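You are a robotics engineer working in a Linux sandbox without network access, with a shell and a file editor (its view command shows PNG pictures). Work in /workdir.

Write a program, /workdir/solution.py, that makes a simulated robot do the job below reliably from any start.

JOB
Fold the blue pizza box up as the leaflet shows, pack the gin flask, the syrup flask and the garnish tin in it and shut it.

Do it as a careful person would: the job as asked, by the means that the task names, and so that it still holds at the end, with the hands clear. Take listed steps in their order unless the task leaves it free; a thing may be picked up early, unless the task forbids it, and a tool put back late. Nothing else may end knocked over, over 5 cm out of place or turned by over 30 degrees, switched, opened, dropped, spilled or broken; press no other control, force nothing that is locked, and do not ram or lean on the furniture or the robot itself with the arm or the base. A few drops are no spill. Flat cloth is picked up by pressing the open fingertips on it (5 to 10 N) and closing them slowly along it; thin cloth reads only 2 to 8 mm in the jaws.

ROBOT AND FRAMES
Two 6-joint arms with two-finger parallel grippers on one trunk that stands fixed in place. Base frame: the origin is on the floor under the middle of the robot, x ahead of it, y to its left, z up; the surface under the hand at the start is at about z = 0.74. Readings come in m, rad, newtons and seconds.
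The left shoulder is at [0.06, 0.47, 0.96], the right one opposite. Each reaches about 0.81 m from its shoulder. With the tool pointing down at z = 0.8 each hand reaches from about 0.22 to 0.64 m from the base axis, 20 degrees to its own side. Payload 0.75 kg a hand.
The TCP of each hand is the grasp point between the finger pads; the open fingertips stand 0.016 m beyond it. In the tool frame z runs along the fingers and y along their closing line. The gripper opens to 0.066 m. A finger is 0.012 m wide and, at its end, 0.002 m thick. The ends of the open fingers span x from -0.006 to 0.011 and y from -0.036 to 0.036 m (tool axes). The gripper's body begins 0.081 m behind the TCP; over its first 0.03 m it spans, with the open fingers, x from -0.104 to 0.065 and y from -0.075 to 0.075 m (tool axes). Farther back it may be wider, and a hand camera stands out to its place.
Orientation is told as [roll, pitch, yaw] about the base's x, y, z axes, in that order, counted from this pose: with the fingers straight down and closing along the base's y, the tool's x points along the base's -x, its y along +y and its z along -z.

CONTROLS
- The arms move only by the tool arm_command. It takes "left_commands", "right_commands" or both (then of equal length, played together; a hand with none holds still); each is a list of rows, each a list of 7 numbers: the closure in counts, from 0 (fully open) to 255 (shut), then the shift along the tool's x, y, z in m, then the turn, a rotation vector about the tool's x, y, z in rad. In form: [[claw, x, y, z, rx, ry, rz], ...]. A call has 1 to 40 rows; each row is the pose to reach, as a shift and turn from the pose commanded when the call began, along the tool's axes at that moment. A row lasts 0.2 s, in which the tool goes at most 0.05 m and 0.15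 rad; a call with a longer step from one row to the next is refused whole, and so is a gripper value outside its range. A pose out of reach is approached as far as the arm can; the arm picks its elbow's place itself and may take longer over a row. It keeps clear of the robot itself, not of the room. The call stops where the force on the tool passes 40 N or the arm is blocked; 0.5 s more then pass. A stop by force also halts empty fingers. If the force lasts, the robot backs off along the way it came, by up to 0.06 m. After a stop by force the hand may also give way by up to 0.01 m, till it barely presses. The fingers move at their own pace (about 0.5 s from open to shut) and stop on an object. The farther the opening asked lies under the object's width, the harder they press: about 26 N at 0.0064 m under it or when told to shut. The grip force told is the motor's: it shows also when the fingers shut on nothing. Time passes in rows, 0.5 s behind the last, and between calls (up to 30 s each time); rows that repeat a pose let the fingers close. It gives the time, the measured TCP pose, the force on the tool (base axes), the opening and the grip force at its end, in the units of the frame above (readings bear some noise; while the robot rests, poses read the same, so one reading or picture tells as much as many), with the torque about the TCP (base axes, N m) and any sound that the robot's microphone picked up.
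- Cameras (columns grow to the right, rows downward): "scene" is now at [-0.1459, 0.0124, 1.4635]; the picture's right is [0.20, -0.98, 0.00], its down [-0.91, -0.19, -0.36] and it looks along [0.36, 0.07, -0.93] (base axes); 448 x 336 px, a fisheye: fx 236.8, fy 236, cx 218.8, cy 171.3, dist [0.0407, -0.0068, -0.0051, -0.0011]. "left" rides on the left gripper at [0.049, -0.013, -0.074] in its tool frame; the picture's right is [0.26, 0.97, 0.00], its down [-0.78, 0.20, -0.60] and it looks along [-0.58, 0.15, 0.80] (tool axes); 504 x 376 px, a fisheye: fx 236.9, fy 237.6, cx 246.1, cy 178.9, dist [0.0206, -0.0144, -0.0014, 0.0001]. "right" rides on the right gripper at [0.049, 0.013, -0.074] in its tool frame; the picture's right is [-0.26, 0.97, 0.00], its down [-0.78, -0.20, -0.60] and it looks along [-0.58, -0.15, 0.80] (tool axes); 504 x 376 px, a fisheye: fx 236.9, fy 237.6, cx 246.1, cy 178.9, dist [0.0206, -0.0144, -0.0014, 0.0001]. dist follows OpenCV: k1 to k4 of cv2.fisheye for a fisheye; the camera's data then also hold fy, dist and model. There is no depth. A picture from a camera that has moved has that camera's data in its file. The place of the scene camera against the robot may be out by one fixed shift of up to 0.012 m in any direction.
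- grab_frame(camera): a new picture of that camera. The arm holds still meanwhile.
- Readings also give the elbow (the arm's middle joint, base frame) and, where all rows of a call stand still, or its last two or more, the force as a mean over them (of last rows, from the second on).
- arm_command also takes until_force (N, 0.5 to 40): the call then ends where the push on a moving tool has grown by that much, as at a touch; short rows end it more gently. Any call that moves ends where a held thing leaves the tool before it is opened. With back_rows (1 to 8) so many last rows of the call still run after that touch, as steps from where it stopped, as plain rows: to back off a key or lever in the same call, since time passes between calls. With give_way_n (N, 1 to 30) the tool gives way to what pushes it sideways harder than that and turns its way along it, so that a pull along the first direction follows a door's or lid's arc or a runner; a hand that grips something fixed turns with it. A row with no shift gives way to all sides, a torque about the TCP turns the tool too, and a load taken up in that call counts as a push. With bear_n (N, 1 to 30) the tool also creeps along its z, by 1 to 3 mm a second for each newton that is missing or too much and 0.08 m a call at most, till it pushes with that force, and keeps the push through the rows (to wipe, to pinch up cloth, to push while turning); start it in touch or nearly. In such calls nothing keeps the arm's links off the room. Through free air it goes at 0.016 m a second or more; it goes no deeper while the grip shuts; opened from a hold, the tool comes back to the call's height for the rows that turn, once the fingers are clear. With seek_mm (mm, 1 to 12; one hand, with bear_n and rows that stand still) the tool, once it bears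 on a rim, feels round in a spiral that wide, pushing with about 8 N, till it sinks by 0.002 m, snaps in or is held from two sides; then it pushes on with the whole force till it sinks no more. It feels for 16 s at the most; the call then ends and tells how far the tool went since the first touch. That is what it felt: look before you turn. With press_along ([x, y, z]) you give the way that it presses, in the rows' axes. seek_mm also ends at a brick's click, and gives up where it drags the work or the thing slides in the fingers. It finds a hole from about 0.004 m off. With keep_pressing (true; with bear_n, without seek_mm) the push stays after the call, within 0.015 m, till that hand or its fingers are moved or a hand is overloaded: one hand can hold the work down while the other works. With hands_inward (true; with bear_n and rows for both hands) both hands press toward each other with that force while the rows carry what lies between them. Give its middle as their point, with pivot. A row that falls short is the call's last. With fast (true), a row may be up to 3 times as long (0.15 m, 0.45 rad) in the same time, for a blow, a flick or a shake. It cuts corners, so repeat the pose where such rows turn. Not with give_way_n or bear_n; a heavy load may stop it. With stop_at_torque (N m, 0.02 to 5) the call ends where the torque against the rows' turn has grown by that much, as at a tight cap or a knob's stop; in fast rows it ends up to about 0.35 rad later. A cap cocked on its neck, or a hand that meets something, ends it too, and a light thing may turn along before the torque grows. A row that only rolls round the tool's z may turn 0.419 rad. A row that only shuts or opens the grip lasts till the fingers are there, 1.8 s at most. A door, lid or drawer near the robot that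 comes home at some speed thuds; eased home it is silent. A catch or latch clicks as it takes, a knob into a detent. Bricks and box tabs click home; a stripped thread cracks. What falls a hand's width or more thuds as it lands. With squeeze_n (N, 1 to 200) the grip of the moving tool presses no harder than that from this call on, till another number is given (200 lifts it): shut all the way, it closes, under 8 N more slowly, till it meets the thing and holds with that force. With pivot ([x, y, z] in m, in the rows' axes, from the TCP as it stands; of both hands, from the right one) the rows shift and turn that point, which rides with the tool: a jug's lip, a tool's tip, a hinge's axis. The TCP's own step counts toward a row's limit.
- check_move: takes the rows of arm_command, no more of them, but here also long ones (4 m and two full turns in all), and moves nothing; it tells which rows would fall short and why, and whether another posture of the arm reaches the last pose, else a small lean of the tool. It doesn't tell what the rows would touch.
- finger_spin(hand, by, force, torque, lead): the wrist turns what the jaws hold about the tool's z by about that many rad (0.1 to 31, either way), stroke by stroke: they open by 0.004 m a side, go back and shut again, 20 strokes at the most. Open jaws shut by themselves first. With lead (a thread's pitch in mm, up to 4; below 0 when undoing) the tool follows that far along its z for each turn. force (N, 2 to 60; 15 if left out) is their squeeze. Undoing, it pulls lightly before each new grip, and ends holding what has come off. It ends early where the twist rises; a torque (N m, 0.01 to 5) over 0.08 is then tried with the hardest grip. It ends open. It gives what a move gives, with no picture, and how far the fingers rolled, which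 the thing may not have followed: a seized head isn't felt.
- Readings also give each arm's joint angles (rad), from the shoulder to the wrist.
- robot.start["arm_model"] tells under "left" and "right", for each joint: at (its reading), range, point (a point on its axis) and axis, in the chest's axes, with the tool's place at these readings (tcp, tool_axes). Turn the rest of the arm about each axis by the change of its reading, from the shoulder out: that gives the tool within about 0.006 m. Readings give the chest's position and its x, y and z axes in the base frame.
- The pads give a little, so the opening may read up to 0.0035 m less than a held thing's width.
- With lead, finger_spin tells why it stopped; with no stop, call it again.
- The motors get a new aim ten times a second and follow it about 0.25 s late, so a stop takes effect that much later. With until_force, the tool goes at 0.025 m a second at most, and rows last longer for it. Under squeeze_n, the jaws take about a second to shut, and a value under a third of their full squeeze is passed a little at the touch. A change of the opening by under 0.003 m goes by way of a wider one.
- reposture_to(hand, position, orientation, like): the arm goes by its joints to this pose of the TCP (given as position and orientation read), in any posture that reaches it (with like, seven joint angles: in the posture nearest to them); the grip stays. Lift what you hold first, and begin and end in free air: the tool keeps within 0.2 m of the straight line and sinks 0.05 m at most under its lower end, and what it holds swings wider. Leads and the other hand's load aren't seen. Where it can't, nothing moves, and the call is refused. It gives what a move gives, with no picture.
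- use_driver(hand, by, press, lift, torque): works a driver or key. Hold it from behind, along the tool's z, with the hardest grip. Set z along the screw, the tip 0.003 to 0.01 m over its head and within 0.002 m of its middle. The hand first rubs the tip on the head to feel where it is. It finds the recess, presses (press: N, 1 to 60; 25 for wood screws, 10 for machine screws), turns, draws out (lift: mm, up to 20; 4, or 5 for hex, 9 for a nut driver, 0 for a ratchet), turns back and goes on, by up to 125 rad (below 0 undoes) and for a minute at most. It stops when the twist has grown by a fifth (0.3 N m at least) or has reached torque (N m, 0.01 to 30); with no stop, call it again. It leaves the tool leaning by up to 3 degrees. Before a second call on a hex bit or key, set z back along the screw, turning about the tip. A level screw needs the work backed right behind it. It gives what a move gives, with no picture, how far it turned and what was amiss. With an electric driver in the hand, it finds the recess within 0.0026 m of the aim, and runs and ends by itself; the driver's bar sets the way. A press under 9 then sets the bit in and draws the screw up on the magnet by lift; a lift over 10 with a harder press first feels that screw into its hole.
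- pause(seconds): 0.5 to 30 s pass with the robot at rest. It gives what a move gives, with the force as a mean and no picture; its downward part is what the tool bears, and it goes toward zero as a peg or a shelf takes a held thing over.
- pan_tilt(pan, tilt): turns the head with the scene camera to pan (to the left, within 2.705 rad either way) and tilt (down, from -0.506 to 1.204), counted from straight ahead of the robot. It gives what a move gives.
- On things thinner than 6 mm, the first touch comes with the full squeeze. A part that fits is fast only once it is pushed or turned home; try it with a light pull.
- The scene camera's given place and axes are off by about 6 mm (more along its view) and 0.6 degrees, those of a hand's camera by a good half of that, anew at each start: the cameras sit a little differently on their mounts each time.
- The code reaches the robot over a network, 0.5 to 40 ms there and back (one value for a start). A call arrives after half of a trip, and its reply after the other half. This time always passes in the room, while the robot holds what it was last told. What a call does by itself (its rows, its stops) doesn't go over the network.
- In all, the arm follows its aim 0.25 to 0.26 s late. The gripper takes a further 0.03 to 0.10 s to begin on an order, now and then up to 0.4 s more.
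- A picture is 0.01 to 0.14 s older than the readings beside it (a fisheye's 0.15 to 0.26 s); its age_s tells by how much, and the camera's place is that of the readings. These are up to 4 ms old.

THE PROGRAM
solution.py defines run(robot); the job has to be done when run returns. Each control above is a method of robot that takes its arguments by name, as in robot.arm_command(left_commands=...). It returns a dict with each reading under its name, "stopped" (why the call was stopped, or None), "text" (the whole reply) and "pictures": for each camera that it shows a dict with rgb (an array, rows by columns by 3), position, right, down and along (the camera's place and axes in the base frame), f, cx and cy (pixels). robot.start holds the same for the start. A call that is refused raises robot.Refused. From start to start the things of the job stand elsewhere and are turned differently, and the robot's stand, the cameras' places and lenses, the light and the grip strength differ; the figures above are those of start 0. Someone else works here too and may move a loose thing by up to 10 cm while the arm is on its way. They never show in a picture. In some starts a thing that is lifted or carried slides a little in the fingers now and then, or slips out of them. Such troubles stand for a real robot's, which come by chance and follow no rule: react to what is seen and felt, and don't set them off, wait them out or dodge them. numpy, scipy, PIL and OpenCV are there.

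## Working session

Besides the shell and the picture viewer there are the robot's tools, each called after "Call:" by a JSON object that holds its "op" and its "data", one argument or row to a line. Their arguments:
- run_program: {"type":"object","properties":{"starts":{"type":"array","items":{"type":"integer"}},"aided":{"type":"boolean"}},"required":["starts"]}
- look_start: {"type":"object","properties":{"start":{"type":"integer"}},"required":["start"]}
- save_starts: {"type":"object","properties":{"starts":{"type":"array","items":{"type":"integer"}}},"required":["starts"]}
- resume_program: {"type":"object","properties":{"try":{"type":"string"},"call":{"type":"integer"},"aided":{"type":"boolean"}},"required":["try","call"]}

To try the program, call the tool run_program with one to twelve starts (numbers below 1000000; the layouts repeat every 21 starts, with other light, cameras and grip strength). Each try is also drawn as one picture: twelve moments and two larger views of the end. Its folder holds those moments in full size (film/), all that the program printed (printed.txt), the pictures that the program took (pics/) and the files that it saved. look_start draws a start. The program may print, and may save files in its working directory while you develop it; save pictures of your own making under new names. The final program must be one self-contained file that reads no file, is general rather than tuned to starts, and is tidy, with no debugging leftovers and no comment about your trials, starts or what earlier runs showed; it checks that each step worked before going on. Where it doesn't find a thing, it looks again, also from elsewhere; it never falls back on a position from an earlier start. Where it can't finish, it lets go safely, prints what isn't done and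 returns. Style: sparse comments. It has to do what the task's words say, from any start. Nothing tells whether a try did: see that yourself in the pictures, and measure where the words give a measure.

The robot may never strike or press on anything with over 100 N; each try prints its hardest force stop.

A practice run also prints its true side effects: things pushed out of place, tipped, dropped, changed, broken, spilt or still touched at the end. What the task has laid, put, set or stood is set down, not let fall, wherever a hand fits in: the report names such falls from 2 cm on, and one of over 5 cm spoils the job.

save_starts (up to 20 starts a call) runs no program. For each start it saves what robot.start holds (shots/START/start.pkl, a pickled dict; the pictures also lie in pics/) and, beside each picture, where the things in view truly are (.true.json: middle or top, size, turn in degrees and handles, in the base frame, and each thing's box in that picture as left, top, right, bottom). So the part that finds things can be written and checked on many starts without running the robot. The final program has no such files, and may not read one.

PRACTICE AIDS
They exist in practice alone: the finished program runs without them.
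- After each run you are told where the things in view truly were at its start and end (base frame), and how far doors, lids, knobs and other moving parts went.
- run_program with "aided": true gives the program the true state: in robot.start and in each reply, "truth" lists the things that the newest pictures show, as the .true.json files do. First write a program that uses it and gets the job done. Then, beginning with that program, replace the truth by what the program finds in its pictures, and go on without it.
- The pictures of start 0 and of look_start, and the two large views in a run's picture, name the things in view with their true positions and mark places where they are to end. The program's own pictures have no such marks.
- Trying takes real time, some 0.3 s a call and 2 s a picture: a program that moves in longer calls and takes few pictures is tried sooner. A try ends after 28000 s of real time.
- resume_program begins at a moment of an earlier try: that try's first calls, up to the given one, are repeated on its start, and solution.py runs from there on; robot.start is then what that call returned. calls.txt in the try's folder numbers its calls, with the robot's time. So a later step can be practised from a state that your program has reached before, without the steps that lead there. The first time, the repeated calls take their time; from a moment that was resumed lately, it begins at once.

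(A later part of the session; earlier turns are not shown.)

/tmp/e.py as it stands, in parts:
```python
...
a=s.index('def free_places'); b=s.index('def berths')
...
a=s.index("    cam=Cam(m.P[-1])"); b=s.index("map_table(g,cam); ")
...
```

View /workdir/v/a.png

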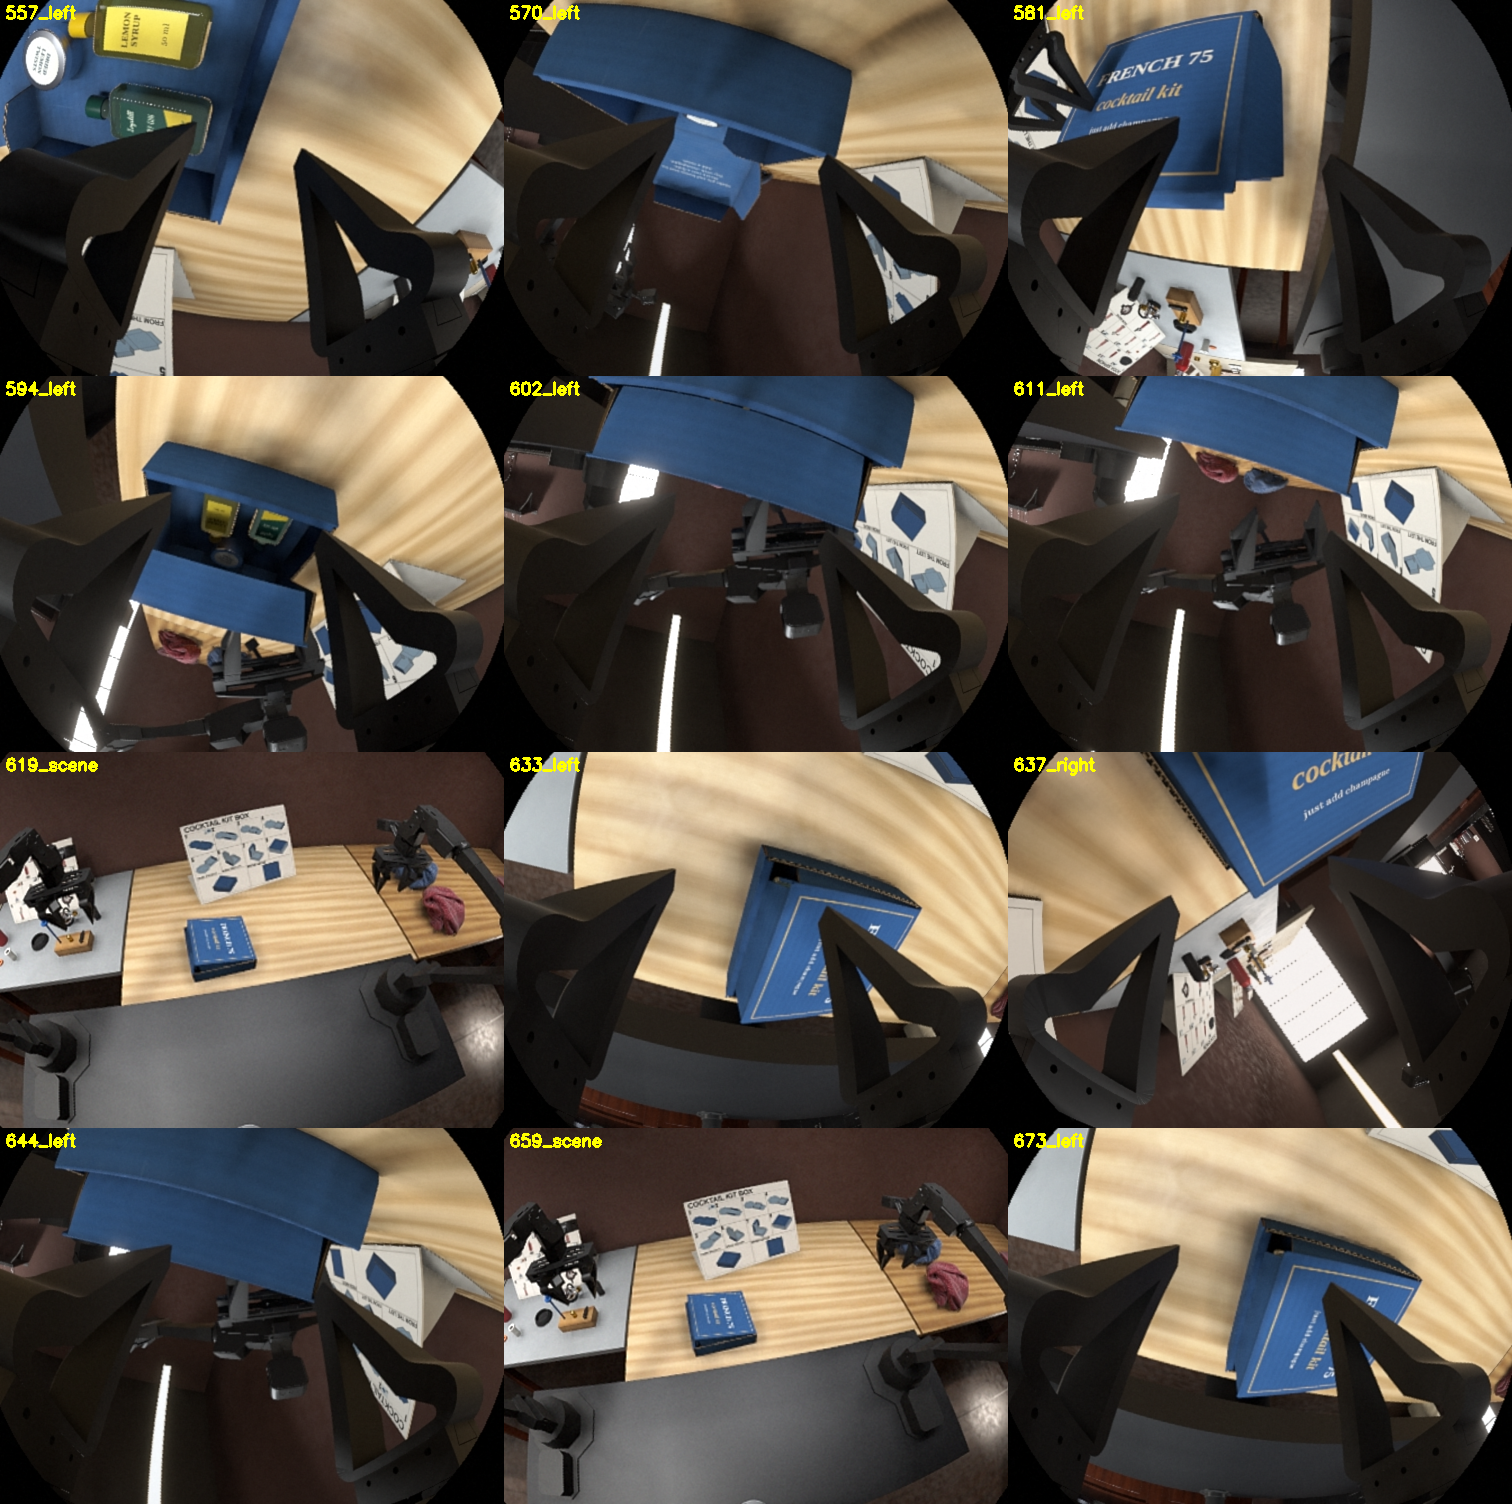

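```bash
cd /workdir && cat > pre.py <<'E'
import sys,glob,cv2,numpy as np
ims=[]
for d in sorted(glob.glob('runs/%s_start*'%sys.argv[1])):
    L=sorted(glob.glob(d+'/pics/*_left.png'),key=lambda p:int(p.split('/')[-1].split('_')[0]))
    p=L[-2] if '2023' not in d else d+'/pics/602_left.png'
    im=cv2.imread(p)[::-1,::-1].copy(); cv2.putText(im,d[-4:]+' '+p.split('/')[-1][:-4],(5,18),0,0.55,(0,255,255),2); ims.append(im)
while len(ims)%3: ims.append(0*ims[0])
cv2.imwrite('v/a.png',np.vstack([np.hstack(ims[i:i+3]) for i in range(0,len(ims),3)]))
E
python3 pre.py 097; cat model.py | head -120
```

```text
def cos(degrees):
    return math.cos(D(degrees))


def sin(degrees):
    return math.sin(D(degrees))


def pose(p, R=np.eye(3)):
    T = np.eye(4)
    T[:3, :3], T[:3, 3] = R, p
    return T


def apply(T, P):
    return np.asarray(P, float) @ T[:3, :3].T + T[:3, 3]


def mirrored(half):
    return half + [(-x, y) for x, y in half[::-1]]


def make_panels():
    """Panel name -> (parent, hinge point, outward way, outline) of the flat blank, in mm."""
    out = {'base': (None, (0, 0), (0, 1), mirrored([(91.5, -96.5), (91.5, 96.5)]))}
    out['front'] = ('base', (0, 96.5), (0, 1), mirrored([(92.3, 96.5), (92.3, 147.6)]))
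    out['top'] = ('front', (0, 147.6), (0, 1), mirrored([(90, 147.6), (90, 154.3)]))
    out['inner'] = ('top', (0, 154.3), (0, 1), mirrored([(88.3, 154.3), (86.3, 202)]))
    out['back'] = ('base', (0, -96.5), (0, -1), mirrored([(91, -147.6), (91, -96.5)]))
    out['lid'] = ('back', (0, -147.6), (0, -1), mirrored([(86.8, -330.8), (86.8, -147.6)]))
    out['flap'] = ('lid', (0, -330.8), (0, -1), mirrored([(69.4, -372), (81.4, -330.8)]))
    wing = [(86.8, -323), (128.7, -305.7), (128.7, -199.5), (119.8, -182), (112.7, -171), (105, -162), (97, -156.5), (86.8, -153)]
    for s in (1, -1):
        flip = lambda pts: [(s * x, y) for x, y in pts][::s]
        out['side', s] = ('base', (91.5 * s, 0), (s, 0), flip([(91.5, -93.2), (142.8, -93.2), (142.8, 93.2), (91.5, 93.2)]))
        out['wing', s] = ('lid', (86.8 * s, 0), (s, 0), flip(wing))
        for e, top, end in ((1, 141.2, 151.7), (-1, 140.3, 151.0)):
            ear = [(95, 93.2), (top, 93.2), (top, 131.3), (top - 9.7, end), (95, end)]
            out['ear', s, e] = (('side', s), (0, 93.2 * e), (0, e), flip([(x, e * y) for x, y in ear][::e]))
    return out


PANELS = make_panels()
CARD = 0.003


def panel_frames(angles):
    F = {}
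    for name, (parent, at, way, _) in PANELS.items():
        if parent is None:
            F[name] = np.eye(4)
            continue
        c, s = cos(angles.get(name, 0)), sin(angles.get(name, 0))
        u, v = way
        R = np.array([[v * v + u * u * c, 0, -u * s], [0, u * u + v * v * c, -v * s], [u * s, v * s, c]])
        o = np.array([at[0] / 1000, at[1] / 1000, CARD / 2])
        F[name] = F[parent] @ pose(o - R @ o, R)
    return F


class Prism:
    """A convex outline (mm, anticlockwise) between two heights, with a shade for each face: 1 coloured, -1 not."""

    def __init__(self, part, outline, low, high, shades, rims):
        self.part = part
        pts = np.array(outline, float) / 1000
        way = np.roll(pts, -1, 0) - pts
        length = np.linalg.norm(way, axis=1)
        out = np.c_[way[:, 1], -way[:, 0], 0 * length] / length[:, None]
        self.normals = np.vstack([out, [0, 0, 1], [0, 0, -1]]).astype(np.float32)
        self.offsets = np.r_[(out[:, :2] * pts).sum(1), high / 1000, -low / 1000].astype(np.float32)
        self.shades = np.array(shades, np.float32)
        self.corners = np.array([[*p, z / 1000] for p in pts for z in (low, high)])
        marks = [(*(p + w * (k + 0.5) / n), z / 1000, *w / d * 0.003, 0)
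                 for z in rims for p, w, d in zip(pts, way, length) for n in [max(1, round(d / 0.003))] for k in range(n)]
        self.marks, self.ways = np.array(marks)[:, :3], np.array(marks)[:, 3:]

    def hit(self, M, eye, rays):
        normals = (self.normals @ M[:3, :3].T).astype(np.float32)
        slope = normals @ rays.T
        t = (self.offsets - normals @ (eye - M[:3, 3]).astype(np.float32))[:, None] / (slope + 1e-9)
        enter = np.where(slope < 0, t, -1)
        near = enter.max(0)
        return np.where((near > 0) & (near < np.where(slope < 0, 9, t).min(0)), near, 9), self.shades[enter.argmax(0)]


def box_prisms():
    out = []
    for name, (_, _, _, pts) in PANELS.items():
        folds = [v[1:3] for k, v in PANELS.items() if name == v[0] or name == k != 'base']
        folded = lambda a, b: any(np.abs((np.array([a, b]) - at) @ way).max() < 0.5 for at, way in folds)
        out.append(Prism(name, pts, 0, 3, [1 if folded(a, b) else -1 for a, b in zip(pts, pts[1:] + pts[:1])] + [1, 1], [1.5]))
    for x in (-50.5, 50.5):
        out.append(Prism('inner', [(x - 19, 202), (x + 19, 202), (x + 16, 205), (x - 16, 205)], 0, 3, [-1] * 4 + [1, 1], [1.5]))
        out.append(Prism('base', [(x - 17, 86), (x + 17, 86), (x + 17, 90), (x - 17, 90)], 2.9, 3.1, [-1] * 6, [3]))
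    return out


BOX = box_prisms()


MOUNT = np.array([[-0.2559, -0.7757, -0.5769], [0.9667, -0.2054, -0.1527], [0.0, -0.5967, 0.8024]])
TIP = [(8.6, 33, 16), (-1.6, 33, 16), (1.95, 8.9, -14.0), (-3.2, 0.0, -16.0)]


def mount_guess(h):
    s = SIDE[h]
    return pose([0.0486, 0.0129 * s, -0.074], MOUNT * [[s, 1, 1], [1, s, s], [s, 1, 1]])


def fit_mount(h, pics):
    """Places the hand's camera in the tool frame so that the open fingertips lie where it sees them."""
    M = mount_guess(h)
    cam = Cam(pics[0])
    cam.p, cam.R = M[:3, 3].copy(), M[:3, :3]
    g = cv2.GaussianBlur(np.max([np.asarray(p['rgb']).max(2) for p in pics], 0).astype(np.float32), (0, 0), 0.6)
    a, b = np.array(TIP[0]), np.array(TIP[1])
    lines = [(a + TIP[2], a), (a, b), (b, b + TIP[3])]
```

View /workdir/v/a.png

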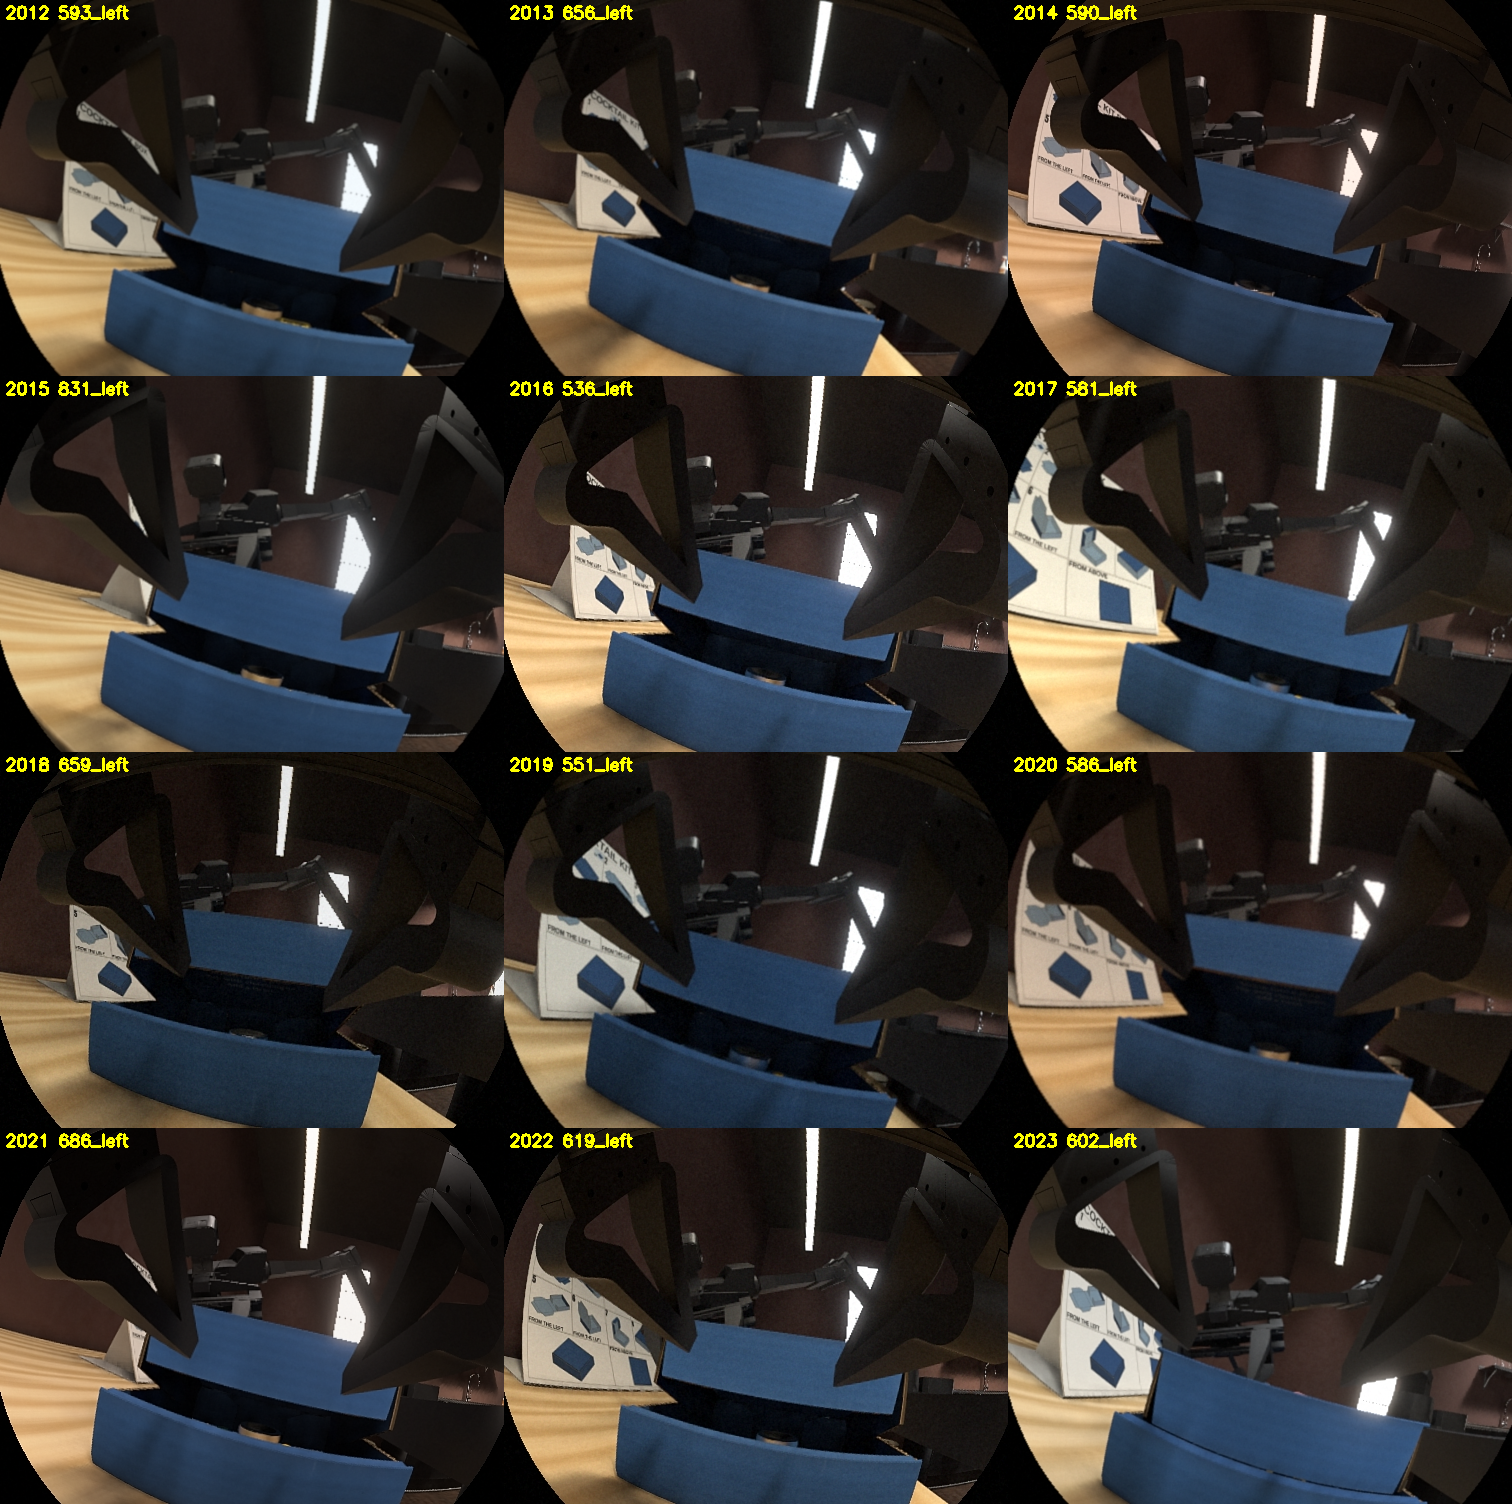

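```bash
cd /workdir && cat dev.py; ls runs | tail -60 | tr '\n' ' '; echo; tail -32 runs/095_start2002/out.txt | cut -c1-260
```

```text
# ---------------- development harness
import pickle, base64, builtins, sys, traceback, time, zlib
np.set_printoptions(suppress=True, linewidth=220, precision=1)
NAMES = {'left side': ('side', 1), 'right side': ('side', -1), 'front wall': 'front', 'wall top': 'top', 'inner wall': 'inner', 'back wall': 'back', 'lid': 'lid', 'lid flap': 'flap',
         'left lid wing': ('wing', 1), 'right lid wing': ('wing', -1), 'left front ear': ('ear', 1, 1), 'left back ear': ('ear', 1, -1), 'right front ear': ('ear', -1, 1), 'right back ear': ('ear', -1, -1)}
def short(k): return k if isinstance(k, str) else k[0][0] + ''.join('+' if s > 0 else '-' for s in k[1:])
def say(*a):
    with open('out.txt', 'a') as f: builtins.print(*a, file=f)
def where():
    f, out = sys._getframe(1), []
    while f:
        n = f.f_lineno
        for name, lo, hi in SPANS:
            if lo < n <= hi and f.f_code.co_filename == where.__code__.co_filename and f.f_code.co_name not in ('send', 'pause', 'frame', '<lambda>', 'both', '<genexpr>'): out.append('%s:%d' % (f.f_code.co_name, n - lo))
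        f = f.f_back
    return '<'.join(out[:2])
class Spy:
    def __init__(s, robot):
        s.robot, s.start, s.Refused = robot, robot.start, robot.Refused
        s.st = dict(calls=0, true={}, told={}, B=None, tb=None, things={}, start=None); s.log = []; s.g = None
    def note(s, r, kind, kw):
        st = s.st
        for t in r.get('truth', []):
            n = t['name'].replace('blue pizza box ', ''); st['things'][n] = t
            if 'now' in t and n in NAMES: st['true'][NAMES[n]] = t['now']
            if n == 'blue pizza box': st['B'] = planar(*t['centre'][:2], D(t['yaw'] - 180)); st['tb'] = (round(t['centre'][0] * 1000), round(t['centre'][1] * 1000), round(t['yaw'] % 360 - 180), t['tilt'])
        now = {k: round(v, 1 if abs(v) < 4 else None) for k, v in st['true'].items()}
        ch = ['%s=%s' % (short(k), v) for k, v in now.items() if abs(v - st['told'].get(k, 0)) > (0.9 if abs(v) < 4 else 1.5)]
        st['told'].update({k: v for k, v in now.items() if '%s=%s' % (short(k), v) in ch})
        pos = {'box': st['tb'], **{n[:3]: (*[round(c * 1000) for c in t['centre'][:2]], round(t['yaw']), t['tilt'], round(t['centre'][2] * 1000 - 740)) for n, t in st['things'].items() if n in ITEMS}}
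        for n, v in pos.items():
            if v and (n not in st['told'] or np.abs(np.subtract(v, st['told'][n])).max() > 2): ch.append('%s=%s' % (n, ','.join(map(str, v)))); st['told'][n] = v
        x = ''
        for h in SIDE:
            if h + '_commands' in kw and st['B'] is not None and s.g:
                T = pose(r[h + '_position'], rpy2R(r[h + '_orientation']))
                x += ' %s%s o%.0f f%.1f' % (h[0], np.round(apply(np.linalg.inv(st['B']) @ T, getattr(s.g, h).spot) * 1000).astype(int).tolist(), r[h + '_opening'] * 1000, r[h + '_grasp_force'])
                F = np.array(r[h + '_contact_force']); x += ' F%s' % np.round(F).astype(int).tolist() if np.linalg.norm(F) > 27 else ''
        extra = [l[:160] for l in r.get('text', '').split('\n') if l and not l.startswith(('t:', 'left_', 'right_', 'left joints', 'right joints', 'chest', 'head', 'stops so far'))] if kind in ('arm_command', 'pause') else []
        if kind == 'arm_command' or ch or extra: say('#%d %s%s' % (st['calls'], where(), x.replace(', ', ' ')), *ch, *['!' + e for e in extra])
    def __getattr__(s, kind):
        def call(**kw):
            r = getattr(s.robot, kind)(**kw); s.st['calls'] += 1; s.note(r, kind, kw)
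            return {k: v for k, v in r.items() if k != 'truth'}
        return call
    def picture(s, cam, **kw):
        d = dict(vars(cam)); d['rgb'] = cv2.imencode('.png', cam.rgb)[1]; d['view'] = zlib.compress(np.uint8(cam.view).tobytes())
        s.log.append(dict(call=s.st['calls'], cam=d, where=where(), true=dict(s.st['true']), trueB=s.st['B'], things=dict(s.st['things']), **kw))
def spy_on(spy):
    match, items = Job.match, find_items
    def m(g, cam, places, slack, error, about, share, **kw):
        args = dict(places=places, slack=slack, error=error, about=about, kw=kw, angles=dict(g.angles), doubt=dict(g.doubt), options=list(g.options)); before = dict(g.angles)
        b = match(g, cam, places, slack, error, about, share, **kw); st = spy.st
        spy.picture(cam, args=args, fit=b and (b.B, b.angles))
        x = 'NO MATCH'
        if b:
            x = '%d/%d odd%.0f' % (b.found, b.shown, b.odd)
            if st['B'] is not None:
                X = apply(np.linalg.inv(b.B), about); e = lambda B: np.round((apply(B, X) - apply(st['B'], X)) * 1000).astype(int).tolist()
                x += ' local%s world%s %.0f' % (e(b.B), np.round((b.place - st['B'])[:2, 3] * 1000).astype(int).tolist(), (heading(b.place) - heading(st['B']) + 180) % 360 - 180)
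            x += ' ' + ' '.join('%s:%.0f(%s)' % (short(k), g.angles[k], '%.0f' % st['true'][k] if k in st['true'] else '?') for k in g.doubt if k in args['options'][0] or abs(g.angles[k] - st['true'].get(k, g.angles[k])) > 5) + (' UNSURE' if g.options[0] else '')
        say('   see #%d %s %s' % (st['calls'], where(), x.replace(', ', ' ')))
        return b
    def err(n, T):
        t = spy.st['things'].get(n)
        return '%s%s' % (n[:3], [round(v) for v in ((*(T[:2, 3] - t['centre'][:2]) * 1000, ((heading(T) - t['yaw'] + 180) % 360 - 180) * ('tin' not in n)) if t else (*T[:2, 3] * 1000, heading(T)))])
    def fi(cam, *a, **kw):
        out = items(cam, *a, **kw); spy.picture(cam, items=out)
        say('   items #%d' % spy.st['calls'], where(), *[err(n, T).replace(', ', ' ') for n, T in out.items()]); return out
    def f1(fit1):
        def f(cam, *a):
            out = fit1(cam, *a); found = spy.log[-1]['items']; name = min(found, key=lambda n: apart(found[n], out)[0])
            spy.log[-1]['item'] = (name, out); say('   item', err(name, out).replace(', ', ' '), 'z%.0f' % (out[2, 3] * 1000 - 740)); return out
        return f
    Job.match = m; globals().update(find_items=fi, fit_tin=f1(fit_tin), fit_flask=f1(fit_flask))
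    Failed.__init__ = lambda e, *a: (Exception.__init__(e, *a), say('   FAILED', where(), *a) if 'out of view' not in a[0] else 0)[0]
def run(robot):
    spy = Spy(robot); spy_on(spy); g = Job(spy); spy.g = g; first = 0
    if STATE:
        st = pickle.loads(zlib.decompress(base64.b64decode(STATE))); first = st.pop('step'); spy.st = st.pop('spy')
        for h in SIDE: vars(getattr(g, h)).update(st.pop(h))
        vars(g).update(st)
    else: spy.note(robot.start, 'start', {})
    try:
        for k, (what, done, step) in list(enumerate(STEPS))[first:]:
            st = {n: v for n, v in vars(g).items() if n not in ('robot', 'last', 'left', 'right')}
            st.update({h: {n: v for n, v in vars(getattr(g, h)).items() if n != 'rig'} for h in SIDE}, step=k, spy=spy.st)
            pickle.dump(st, open('cp_%d.pkl' % k, 'wb')); say('-- %d %s: call %d t %.0f' % (k, what, spy.st['calls'], g.last['t']))
            if k == UNTIL: break
            def counted(g, n=[0]):
                n[0] += 1
                if n[0] > TRIES: raise KeyboardInterrupt
                step(g)
            trouble = attempt(g, what, done, counted)
            if trouble: say('GAVE UP', what, trouble); break
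        else: say('-- DONE t %.0f' % g.last['t'])
    except KeyboardInterrupt: say('GAVE UP', what, 'tries')
    except Exception: say('CRASH', traceback.format_exc())
    finally:
        spy.grab_frame(camera='scene'); say('END', ' '.join('%s=%.0f' % (short(k), v) for k, v in spy.st['true'].items()))
        pickle.dump(spy.log, open('log.pkl', 'wb'))
087_start33 087_start36 087_start38 087_start39 088_start1008 088_start1013 088_start1016 088_start1018 088_start1019 088_start1022 088_start1027 088_start1028 089_start1009 089_start1010 089_start1011 089_start1012 089_start1014 089_start1015 089_start1017 089_start1020 089_start1021 089_start1023 089_start1024 089_start1025 090_start1010 090_start1015 090_start1023 091_start1023 092_start1010 093_start2000 093_start2001 093_start2002 093_start2003 093_start2004 093_start2005 093_start2006 093_start2007 093_start2008 093_start2009 093_start2010 093_start2011 094_start2002 094_start2006 094_start2011 095_start2002 095_start2006 095_start2011 096_start2011 097_start2012 097_start2013 097_start2014 097_start2015 097_start2016 097_start2017 097_start2018 097_start2019 097_start2020 097_start2021 097_start2022 097_start2023 
#550 tuck_wings:192 l[-66 -52 162] o66 f0.2
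#551 tuck_wings:192 l[-68 -52 156] o66 f0.0
#552 tuck_wings:192 l[-65 -53 162] o66 f0.1
#553 tuck_wings:192 l[-66 -53 162] o66 f0.0
#554 tuck_wings:193 l[-65 -53 144] o66 f0.1 lid=38
#555 tuck_wings:200 l[-51 -57 144] o66 f0.1 r[35 -34 143] o66 f0.0 w-=68 lid=36 w+=65
#556 tuck_wings:201 l[-30 -63 147] o66 f0.3 F[-26 25 0] r[16 -38 146] o66 f0.2 F[33 7 -6] back=88 w-=118 w+=116 gin=399,-2,-178,0,15 syr=336,2,-177,0,14
#557 tuck_wings:202 l[-28 -35 120] o66 f0.0 r[17 -11 117] o66 f0.3 back=83 w-=124 lid=64 e+-=90 gin=402,-4,-177,0,14 syr=339,-1,-177,0,14
#558 tuck_wings:203 l[-47 -30 122] o66 f0.0 r[29 -5 119] o66 f0.0 w-=88 lid=56 w+=87 box=368,-31,2,0 gin=406,-3,-177,0,14 syr=343,-1,-176,0,14 gar=374,-88,-15,0,15
#559 tuck_wings:204 l[-50 -31 232] o66 f0.0 back=90
#560 tuck_wings:205 l[-44 141 236] o66 f0.1
#561 tuck_wings:206 l[-37 167 133] o66 f0.1
   see #563 look:89<tuck_wings:207 156/154 odd12 local[-3 -6 -4] world[-16 -5] -4 back:92(90) lid:54(56) w+:94(87) w-:88(88)
-- 19 shut the lid: call 563 t 1043
#564 shut:233 r[31 10 90] o66 f0.0 lid=73
#565 shut:235 l[-2 145 96] o66 f0.1
#566 shut:236 l[-5 116 97] o66 f0.0
#567 shut:236 l[-6 113 92] o66 f0.0
#568 shut:236 l[-5 113 96] o66 f0.0
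#569 shut:236 l[-9 115 89] o66 f0.2
   see #571 look:89<shut:237 NO MATCH
   see #571 look:89<shut:237 NO MATCH
#572 shut:238 l[-7 77 91] o66 f0.1 lid=75
#573 shut:241 l[-8 81 66] o66 f0.2 r[34 21 64] o66 f0.0 lid=87
#574 shut:242 l[-6 151 107] o66 f0.0
#575 shut:243 r[36 25 53] o66 f0.2 lid=92
#577 shut:245 r[38 26 126] o66 f0.1 box=363,-34,0,0 gin=403,-7,-179,0,14 syr=340,-2,-179,0,14 gar=367,-92,-18,0,15
   see #579 look:89<shut:246 117/116 odd31 local[-12 -10 -16] world[-15 -7] -2 back:90(90) lid:90(92) w+:94(88)
#580 park:49<shut:247 l[-103 308 347] o66 f0.0
#581 park:49<shut:247 r[-117 -356 330] o66 f0.0
-- DONE t 1087
END e-+=90 s-=90 front=90 top=81 inner=98 e--=92 back=90 e++=90 s+=90 w-=88 lid=92 flap=94 e+-=90 w+=88
```

```bash
cd /workdir && for d in runs/08[6-9]_* runs/09[0-6]_*; do [ -f $d/out.txt ] && grep -q "shut the lid" $d/out.txt && { echo "== $d"; awk '/^-- 1[0-9] tuck/{f=1} f' $d/out.txt | grep -E "see|shut:.*lid=|tuck_wings.*lid=.*r\[|FAILED" | sed -E 's/look:[0-9]+<//; s/ (gin|syr|gar)=[^ ]*//g; s/ o66 f[0-9.]+//g' | cut -c1-150 | tail -9; }; done 2>/dev/null | head -150
```

```text
== runs/087_start21
   see #470 tuck_wings:167 153/155 odd2 local[0 1 3] world[0 1] -1 
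   see #481 tuck_wings:182 166/171 odd2 local[-1 3 2] world[-1 2] -1 back:90(91) lid:39(39)
   see #495 tuck_wings:202 160/159 odd1 local[0 0 -1] world[-4 0] -1 back:93(90) lid:51(53) w+:91(88) w-:88(88)
#496 shut:228 r[44 5 95] back=91 lid=70
   see #502 shut:232 140/144 odd2 local[2 -2 1] world[-2 -1] -1 back:94(91) lid:67(70)
#504 shut:236 l[5 86 63] r[45 14 72] lid=82 flap=123
#505 shut:237 l[0 152 108] lid=85 flap=95
#506 shut:238 r[44 20 54] lid=92
   see #510 shut:241 147/147 odd1 local[1 1 3] world[-1 0] -1 back:91(90) lid:91(92)
== runs/087_start22
   see #568 tuck_wings:167 164/163 odd4 local[-3 -1 2] world[-3 0] -2 
   see #579 tuck_wings:182 158/160 odd3 local[3 7 2] world[0 2] -2 back:86(91) lid:44(39)
   see #591 tuck_wings:202 163/162 odd2 local[-1 2 -1] world[-5 3] -3 back:92(90) lid:52(53) w+:90(88) w-:88(88)
#592 shut:228 r[44 5 94] lid=70
   see #599 shut:232 140/139 odd3 local[-2 -3 1] world[-7 0] -2 back:93(91) lid:68(70)
#601 shut:236 l[0 86 62] r[44 11 71] lid=82 flap=112 box=362,-36,4,0
#602 shut:237 l[2 152 112] lid=86 flap=94
#603 shut:238 r[44 18 54] lid=92
   see #607 shut:241 157/156 odd2 local[0 0 1] world[-8 -1] -3 back:90(90) lid:91(92)
== runs/087_start24
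   see #440 tuck_wings:167 163/169 odd4 local[4 4 2] world[1 1] -0 
   see #451 tuck_wings:182 165/170 odd5 local[-4 1 2] world[-2 3] -1 back:90(91) lid:41(41)
   see #465 tuck_wings:202 159/160 odd2 local[2 -2 3] world[-3 -1] -1 back:92(90) lid:51(53) w+:91(88) w-:88(89)
#466 shut:228 r[50 6 97] lid=68
   see #471 shut:232 141/142 odd6 local[6 3 0] world[0 1] -1 back:93(91) lid:66(68)
#473 shut:236 l[9 90 62] r[50 12 75] flap=117 lid=80
#474 shut:237 l[5 158 107] flap=95 lid=83
#475 shut:238 r[48 17 54] lid=92
   see #479 shut:241 159/159 odd3 local[5 5 0] world[2 3] -1 back:90(90) lid:91(92)
== runs/087_start25
   see #540 tuck_wings:167 151/154 odd3 local[-2 -3 2] world[1 -1] 1 flap:102(96)
   see #551 tuck_wings:182 158/160 odd1 local[0 1 -1] world[0 3] 2 back:93(90) lid:37(40) flap:102(96)
   see #563 tuck_wings:202 156/156 odd2 local[0 0 -1] world[-1 -1] 1 back:91(90) lid:51(52) w+:89(89) w-:88(88) flap:101(96)
#564 shut:228 r[46 6 97] lid=67
   see #571 shut:232 150/150 odd4 local[-1 -5 2] world[-1 -3] 0 back:93(91) lid:65(68) flap:101(96)
#573 shut:236 l[0 81 66] r[46 13 75] lid=80 flap=117
#574 shut:237 l[0 152 112] lid=83 flap=96
#575 shut:238 r[45 16 51] lid=92
   see #579 shut:241 164/164 odd3 local[-1 -3 2] world[-1 -3] 0 back:90(90) lid:91(92) flap:101(96)
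== runs/087_start33
   see #494 tuck_wings:167 175/173 odd9 local[-13 -1 -7] world[-5 -5] 2 flap:101(95)
   see #505 tuck_wings:182 165/171 odd6 local[-5 -6 6] world[-6 -3] 2 back:84(90) lid:44(35)
   see #518 tuck_wings:202 150/148 odd5 local[-3 -5 -2] world[-1 -5] 3 back:89(89) lid:55(54) w+:89(88) w-:88(88)
#519 shut:228 r[44 7 96] lid=65
   see #524 shut:232 123/123 odd20 local[-14 -4 -10] world[-5 -5] 2 back:94(90) lid:63(66)
#526 shut:236 l[-17 86 51] r[43 14 68] lid=81
#527 shut:237 l[-19 154 99] lid=83 flap=95
#528 shut:238 r[43 18 47] lid=92
   see #532 shut:241 159/157 odd13 local[-14 -2 -8] world[-7 -3] 2 back:90(90) lid:91(92)
== runs/087_start36
   see #587 tuck_wings:167 149/153 odd15 local[9 -7 11] world[8 0] 0 flap:101(96)
   see #598 tuck_wings:182 156/154 odd8 local[7 8 0] world[7 7] 1 back:95(90) lid:37(40)
   see #612 tuck_wings:202 159/159 odd5 local[1 2 0] world[5 3] 1 back:92(90) lid:51(53) w+:92(90) w-:88(90)
#613 shut:228 r[55 5 100] lid=68 box=356,-42,1,0
   see #619 shut:232 176/176 odd19 local[11 -7 14] world[9 -3] 1 back:92(90) lid:66(69)
#621 shut:236 l[16 78 80] r[56 10 77] s-=90 lid=83 w-=88 flap=131
#623 shut:238 r[55 18 57] lid=92
   see #627 shut:241 153/152 odd15 local[14 -4 13] world[11 -4] -0 back:90(90) lid:90(92)
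== runs/087_start38
   see #518 tuck_wings:167 165/164 odd3 local[-2 -1 0] world[0 2] -1 flap:101(95)
   see #529 tuck_wings:182 158/164 odd2 local[4 10 0] world[2 6] -2 back:87(91) lid:44(40)
   see #543 tuck_wings:202 163/163 odd2 local[1 2 -4] world[-1 3] -1 back:92(91) lid:52(53) w+:92(90) w-:88(90)
#544 shut:228 r[46 4 99] lid=66
   see #551 shut:232 143/146 odd4 local[-1 -3 0] world[-3 -1] -1 back:93(91) lid:64(67)
#553 shut:236 l[-3 85 60] r[46 12 77] lid=78
#554 shut:237 l[-4 154 106] lid=80 w-=88 w+=88 flap=96
#555 shut:238 r[45 14 51] lid=92
   see #559 shut:241 159/158 odd1 local[-3 -1 -1] world[-5 -1] -1 back:90(90) lid:91(92)
== runs/087_start39
   see #565 tuck_wings:167 144/151 odd6 local[7 0 8] world[3 1] -2 flap:101(95)
   see #576 tuck_wings:182 138/140 odd5 local[3 9 5] world[3 5] -2 back:84(91) lid:44(36)
   see #590 tuck_wings:202 158/157 odd3 local[2 0 3] world[-2 0] -2 back:92(91) lid:52(54) w+:89(87) w-:88(89)
#591 shut:228 r[50 4 94] lid=65
   see #598 shut:232 161/162 odd12 local[11 -1 8] world[2 -1] -2 back:91(91) lid:65(66)
#600 shut:236 l[15 85 72] r[51 13 70] lid=78 flap=115
#601 shut:237 l[13 153 116] lid=80 flap=96
#602 shut:238 r[51 15 45] lid=92
   see #606 shut:241 159/157 odd9 local[13 2 8] world[5 1] -2 back:90(90) lid:91(92)
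== runs/090_start1010
   see #525 tuck_wings:171 142/147 odd20 local[12 1 9] world[11 3] 4 
   see #536 tuck_wings:186 162/163 odd10 local[0 -1 -2] world[5 4] 4 back:95(90) lid:39(41)
   see #548 tuck_wings:206 148/148 odd10 local[-2 -2 4] world[5 0] 4 back:89(90) lid:51(49) w+:87(88) w-:91(88)
#549 shut:232 r[58 -2 102] lid=64 box=363,-36,-3,0
   see #554 shut:236 160/166 odd23 local[15 1 11] world[13 -1] 3 back:91(90) lid:63(65)
#556 shut:240 l[18 88 75] r[59 5 78] lid=78 flap=116
#557 shut:241 l[12 156 116] lid=82 flap=96
#558 shut:242 r[56 8 54] lid=92
   see #562 shut:245 174/171 odd18 local[17 3 11] world[18 1] 2 back:90(90) lid:91(92)
== runs/090_start1015
   see #552 tuck_wings:171 166/170 odd37 local[-14 -2 -13] world[-12 -6] -4 flap:103(92)
   see #563 tuck_wings:186 141/152 odd21 local[-9 -8 1] world[-11 -8] -3 back:89(90) lid:36(36)
   see #577 tuck_wings:206 149/156 odd11 local[0 -4 -3] world[-14 -6] -5 back:92(90) lid:54(55) w+:95(87) w-:88(88)
#578 shut:232 r[33 9 91] lid=72
   see #585 shut:236 103/132 odd29 local[-19 -1 -15] world[-21 -4] -4 back:93(91) lid:70(73) w+:94(87)
#587 shut:240 l[-20 92 46] r[35 18 65] lid=86 flap=93
#589 shut:242 r[38 23 53] lid=92
   see #593 shut:245 150/149 odd27 local[-21 -1 -13] world[-24 -2] -3 back:90(90) lid:91(92) w+:94(88)
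== runs/090_start1023
   see #535 tuck_wings:171 150/155 odd16 local[8 -5 11] world[8 0] 1 flap:100(94)
   see #546 tuck_wings:186 190/192 odd7 local[5 9 3] world[5 7] 0 back:95(90) lid:36(41)
   see #558 tuck_wings:206 161/163 odd7 local[1 2 1] world[0 3] 0 back:94(90) lid:49(53) w+:93(90) w-:88(89)
#559 shut:232 r[49 5 98] lid=69
   see #565 shut:236 211/210 odd20 local[11 -6 14] world[6 -2] 1 back:91(91) lid:68(70)
#567 shut:240 l[17 83 78] r[50 11 75] s-=90 lid=82 w+=88 flap=127
#568 shut:241 l[11 148 123] lid=86 flap=94
#569 shut:242 r[49 19 57] lid=92
   see #573 shut:245 167/166 odd18 local[13 -3 13] world[8 -2] -0 back:90(90) lid:91(92)
== runs/091_start1023
   see #527 tuck_wings:171 142/145 odd14 local[9 -6 11] world[5 -3] -0 
   see #538 tuck_wings:186 151/153 odd5 local[4 8 1] world[4 6] 0 back:95(90) lid:37(42)
   see #550 tuck_wings:206 166/167 odd6 local[0 2 0] world[5 2] 1 back:94(90) lid:49(53) w+:92(90) w-:88(90)
#551 shut:232 r[49 2 95] lid=70
   see #558 shut:236 205/196 odd20 local[11 -5 14] world[9 -2] 1 back:93(91) lid:68(70)
#560 shut:240 l[18 85 76] r[49 7 71] lid=85 w+=88 flap=111
#561 shut:241 l[12 151 121] lid=89 flap=95
#562 shut:242 r[50 16 57] lid=92
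   see #566 shut:245 163/164 odd17 local[16 -2 13] world[12 -2] -1 back:90(90) lid:91(92)
== runs/092_start1010
   see #491 tuck_wings:171 146/148 odd22 local[14 2 9] world[10 4] 3 
   see #502 tuck_wings:186 185/185 odd10 local[0 1 -2] world[4 5] 3 back:94(90) lid:41(42)
   see #514 tuck_wings:206 144/158 odd8 local[-1 -2 3] world[8 -1] 4 back:89(90) lid:50(49) w+:87(89) w-:88(89)
#515 shut:232 r[55 -3 98] lid=66
   see #520 shut:236 153/180 odd17 local[14 0 10] world[15 0] 4 back:90(91) lid:66(66)
#522 shut:240 l[20 89 71] r[55 3 72] lid=82 flap=124
#523 shut:241 l[13 156 114] lid=84 flap=94
#524 shut:242 r[53 9 54] lid=92
   see #528 shut:245 165/165 odd16 local[18 4 10] world[21 3] 3 back:90(90) lid:91(92)
== runs/094_start2006
   see #503 tuck_wings:171 150/153 odd10 local[2 -5 7] world[5 1] 1 
   see #514 tuck_wings:186 154/155 odd5 local[4 5 0] world[4 6] 2 back:94(91) lid:39(42)
   see #528 tuck_wings:206 168/166 odd7 local[0 3 0] world[2 1] 2 back:94(90) lid:48(52) w+:94(90) w-:88(90)
#529 shut:232 r[48 -1 92] lid=67
   see #536 shut:236 139/141 odd12 local[4 -5 6] world[4 -2] 1 back:94(91) lid:64(68)
#538 shut:240 l[8 82 74] r[49 6 69] back=89 s+=90 w-=88 lid=82 w+=88 flap=120
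#539 shut:241 l[3 149 117] lid=85 flap=94
#540 shut:242 r[48 12 50] lid=92 flap=92
   see #544 shut:245 153/152 odd6 local[1 -2 6] world[4 -2] 1 back:90(90) lid:91(92) w-:93(88)
== runs/094_start2011
   see #537 tuck_wings:171 152/161 odd6 local[7 2 7] world[4 0] 1 
   see #548 tuck_wings:186 155/153 odd5 local[-1 0 3] world[1 1] 0 back:90(91) lid:39(36)
   see #561 tuck_wings:206 159/159 odd5 local[-1 -3 3] world[-2 -3] 1 back:93(90) lid:48(51) w+:89(88) w-:88(88)
#562 shut:232 r[48 5 91] lid=67
   see #569 shut:236 158/166 odd10 local[10 -1 7] world[5 -2] 1 back:93(91) lid:65(67)
#571 shut:240 l[18 88 72] r[48 11 64] back=89 lid=83 flap=122
#572 shut:241 l[10 155 114] back=91 lid=85 flap=94
#573 shut:242 r[48 17 46] lid=92
   see #577 shut:245 162/163 odd6 local[9 3 7] world[7 1] 0 back:90(90) lid:91(92)
== runs/095_start2002
   see #549 tuck_wings:187 147/156 odd22 local[-8 -2 -1] world[-11 -6] -4 back:87(90) lid:38(36)
```

```bash
cd /workdir && grep -n "class Sight" -A95 see.py; cat pv.py; ls *.py; cat mk.py
```

```text
119:class Sight:
120-    """The box fitted to one picture: B as this camera sees it, place for the world, angles and their spreads."""
121-
122-    def __init__(self, cam, B, angles, free, slack, error, about, **kw):
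123-        scale = np.r_[slack, error, np.radians(list(free.values()))]
124-
125-        def state(x):
126-            v = x * scale
127-            place = pose([v[0], v[1], 0]) @ B @ pose([0, 0, 0], Rz(v[2]))
128-            turned = {k: angles.get(k, 0) + math.degrees(a) for k, a in zip(free, v[9:])}
129-            return place, twist(v[3:9], about) @ place, {**angles, **turned}
130-
131-        def frames_at(x):
132-            _, Bx, ax = state(x)
133-            return {k: Bx @ F for k, F in panel_frames(ax).items()}
134-
135-        x, cov, self.edges = fit(cam, blueness(cam.rgb), BOX, frames_at, len(scale), **kw)
136-        self.place, self.B, self.angles = state(x)
137-        self.spread = dict(zip(free, np.sqrt(np.diag(cov))[9:] * list(free.values())))
138-        self.found, self.shown = int(self.edges.found.sum()), int(self.edges.shown.sum())
139-        self.odd = float(x @ x)
140-        self.score = 1.5 * self.found - 0.5 * self.shown - self.odd
141-
142-
143-CELL = 0.003
144-GRID = np.stack(np.meshgrid(np.arange(0.1, 0.85, CELL), np.arange(-0.75, 0.48, CELL), indexing='ij'), -1)
145-DISC = [(24 * cos(a), 24 * sin(a)) for a in range(0, 360, 30)]
146-FLASK = [(19, -46), (19, 22), (9, 28), (9, 46), (-9, 46), (-9, 28), (-19, 22), (-19, -46)]
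147-ITEMS = {'gin flask': FLASK, 'syrup flask': FLASK, 'garnish tin': DISC}
148-GLASS = [Prism(0, FLASK[:3] + FLASK[5:], 1, 21, [1] * 8, [1, 21]), Prism(0, FLASK[2:6], 3, 19, [1] * 6, [3, 19])]
149-
150-
151-def from_above(cam, image, z):
152-    return sample(image, cam.project(np.dstack([GRID, np.full(GRID.shape[:2], TABLE + z)])))
153-
154-
155-def cells(P):
156-    return np.int32(np.rint((np.asarray(P)[..., 1::-1] - GRID[0, 0, ::-1]) / CELL))
157-
158-
159-def footprint(outline, T):
160-    return apply(T, np.c_[outline, np.zeros(len(outline))] / 1000)
161-
162-
163-def paint(shapes, margin=0.0):
164-    mask = np.zeros(GRID.shape[:2], np.uint8)
165-    for P in shapes:
166-        cv2.fillConvexPoly(mask, cv2.convexHull(cells(P)), 1)
167-    return cv2.distanceTransform(1 - mask, cv2.DIST_L2, 5) * CELL <= margin
168-
169-
170-def box_shapes(B, angles):
171-    F = panel_frames(angles)
172-    return [apply(B @ F[p.part], p.corners) for p in BOX]
173-
174-
175-def best_match(image, mask, centre, turns, allowed, ring=3):
176-    """Where, and turned by how much about its centre, the mask fits the image best: x, y, turn and score."""
177-    c = cells(centre)
178-    r = int(np.abs(np.argwhere(mask)[:, ::-1] - c).max() * 1.2) + ring + 3
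179-    best = (0, 0, 0, -9)
180-    for turn in turns:
181-        M = cv2.getRotationMatrix2D(tuple(map(float, c)), turn, 1)
182-        M[:, 2] += r - c
183-        inner = cv2.warpAffine(mask.astype(np.float32), M, (2 * r + 1, 2 * r + 1))
184-        rim = cv2.dilate(inner, np.ones((2 * ring + 1,) * 2)) - inner
185-        score = cv2.filter2D(image, -1, inner / inner.sum() - rim / rim.sum(), borderType=cv2.BORDER_CONSTANT) / 2
186-        at = np.unravel_index(np.where(allowed, score, -9).argmax(), score.shape)
187-        best = max(best, (*GRID[at], D(turn), score[at]), key=lambda b: b[3])
188-    return best
189-
190-
191-def near(centre, radius):
192-    return np.linalg.norm(GRID - centre[:2], axis=2) < radius
193-
194-
195-def tones(cam, table):
196-    """How much each pixel looks like wood and like each item, from -1 to 1, going by the colour seen on the table."""
197-    rgb = cv2.GaussianBlur(cam.rgb.astype(np.float32), (0, 0), 0.6)
198-    f = np.log(rgb + 8)
199-    u, v, top = f[..., 1] - f[..., 0], f[..., 2] - f[..., 1], f.max(2)
200-    pixels = np.indices(u.shape)[::-1].reshape(2, -1).T
201-    warm = table[spots(cam.on_plane(pixels, TABLE))].reshape(u.shape) & (cam.view > 0)
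202-    warm &= (u + v < -0.2) & (top > 4.5) & (np.abs(u - v / 1.9) < 0.15) & (rgb[..., 1] < 250)
203-    if warm.sum() < 150:
204-        raise Failed('the table is out of view')
205-    lime, grey, cool, light = (w - np.median(w[warm]) for w in (u - v / 1.9, v, u + v, top))
206-    fold = lambda *parts: np.clip(np.min(parts, 0), -1, 1).astype(np.float32)
207-    glare = fold(rgb[..., 1] - 245, 225 - rgb[..., 2])
208-    no_glare = np.maximum((245 - rgb[..., 0]) / 8, (-0.04 - grey) / 0.08)
209-    flask = fold((lime - 0.17) / 0.12, (0.42 - grey) / 0.1, (top - 3.3) / 0.3, no_glare)
210-    pale = fold((grey - 0.15) / 0.07, (0.22 - u - v) / 0.1, (0.15 - lime) / 0.08, (top - 4.0) / 0.3)
211-    wood = np.maximum(fold((0.14 - grey) / 0.05, (0.13 - np.abs(lime)) / 0.05, (light + 0.8) / 0.2), glare)
212-    return {'wood': wood, 'flask': flask, 'green': fold((cool - 0.1) / 0.1, flask), 'pale': np.where(top > 4.3, pale, pale * 0.2)}
213-
214-
# usage: pv.py RUN scale cols call... : logged pictures with fit (yellow) / prior (magenta); suffix n = no overlay
import sys,glob,pickle,zlib
from mk import source
exec(source(False)+open('draw.py').read())
def load(run): return pickle.load(open(glob.glob(f'runs/{run}*/log.pkl')[0],'rb'))
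def cam_of(e):
    c=Cam.__new__(Cam); vars(c).update(e['cam']); c.rgb=cv2.imdecode(c.rgb,1); c.view=np.frombuffer(zlib.decompress(c.view),np.uint8).reshape(c.rgb.shape[:2]).astype(np.float32); return c
fr=lambda B,a:{k:B@F for k,F in panel_frames(a).items()}
if __name__=='__main__':
    K=float(sys.argv[2]); ims=[]
    for n in sys.argv[4:]:
        run,_,n=n.rpartition(':'); L=load(run or sys.argv[1])
        e=[e for e in L if e['call']==int(n.rstrip('n'))][-1]; c=cam_of(e); rot=c.rgb.shape[1]==504
        if n[-1]=='n': im=overlay(c,BOX,None,None,K,n,rot)
        elif 'args' in e:
            A=e['args']; im=overlay(c,BOX,e['fit'] and fr(*e['fit']),None,K,n,rot,None if e['fit'] else fr(A['places'][0],{**A['angles'],**A['options'][0]}))
        else:
            its=dict([e['item']]) if 'item' in e else e['items']; P=[];F={}
            for k,T in its.items():
                for p in (GLASS if 'flask' in k else [Prism(0, DISC, 23, 24, [1] * 14, [24])]): q=Prism.__new__(Prism); vars(q).update(vars(p),part=k); P.append(q); F[k]=T
            im=overlay(c,P,F or None,None,K,n,rot)
        ims.append(im)
    sheet(ims,int(sys.argv[3]))
arm.py
cam.py
core.py
dev.py
draw.py
dry.py
e069.py
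ed.py
ends.py
fold.py
items.py
kin.py
lay.py
lib.py
lid.py
m11.py
m12.py
m13.py
main.py
mk.py
model.py
pre.py
ps.py
pv.py
see.py
sheet.py
sm.py
solution.py
t.py
t2.py
t3.py
t5.py
t6.py
t7.py
t8.py
tset.py
# usage: mk.py final | mk.py UNTIL TRIES [RUN STEP]
import sys,base64,pickle,glob,zlib
FILES=('kin.py','cam.py','model.py','arm.py','see.py','core.py','fold.py','lid.py','items.py','main.py')
def source(dev=True):
    src='';spans=[]
    for f in FILES:
        n=src.count('\n'); src+=open(f).read()
        if f in FILES[5:9]: spans.append((f,n,src.count('\n')))
    return src+(open('dev.py').read()+f'\nSPANS = {spans!r}\n' if dev else '')
if __name__=='__main__':
    a=sys.argv[1:]; st=''
    if a[0]=='final': open('solution.py','w').write(source(False)); sys.exit()
    if len(a)>2:
        d=glob.glob(f'runs/{a[2]}*')[0]; b=open(f'{d}/cp_{a[3]}.pkl','rb').read(); st=base64.b64encode(zlib.compress(b)).decode(); print('resume',d,'call',pickle.loads(b)['spy']['calls'])
    open('solution.py','w').write(source()+f'STATE, UNTIL, TRIES = {st!r}, {int(a[0])}, {int(a[1])}\n')
```

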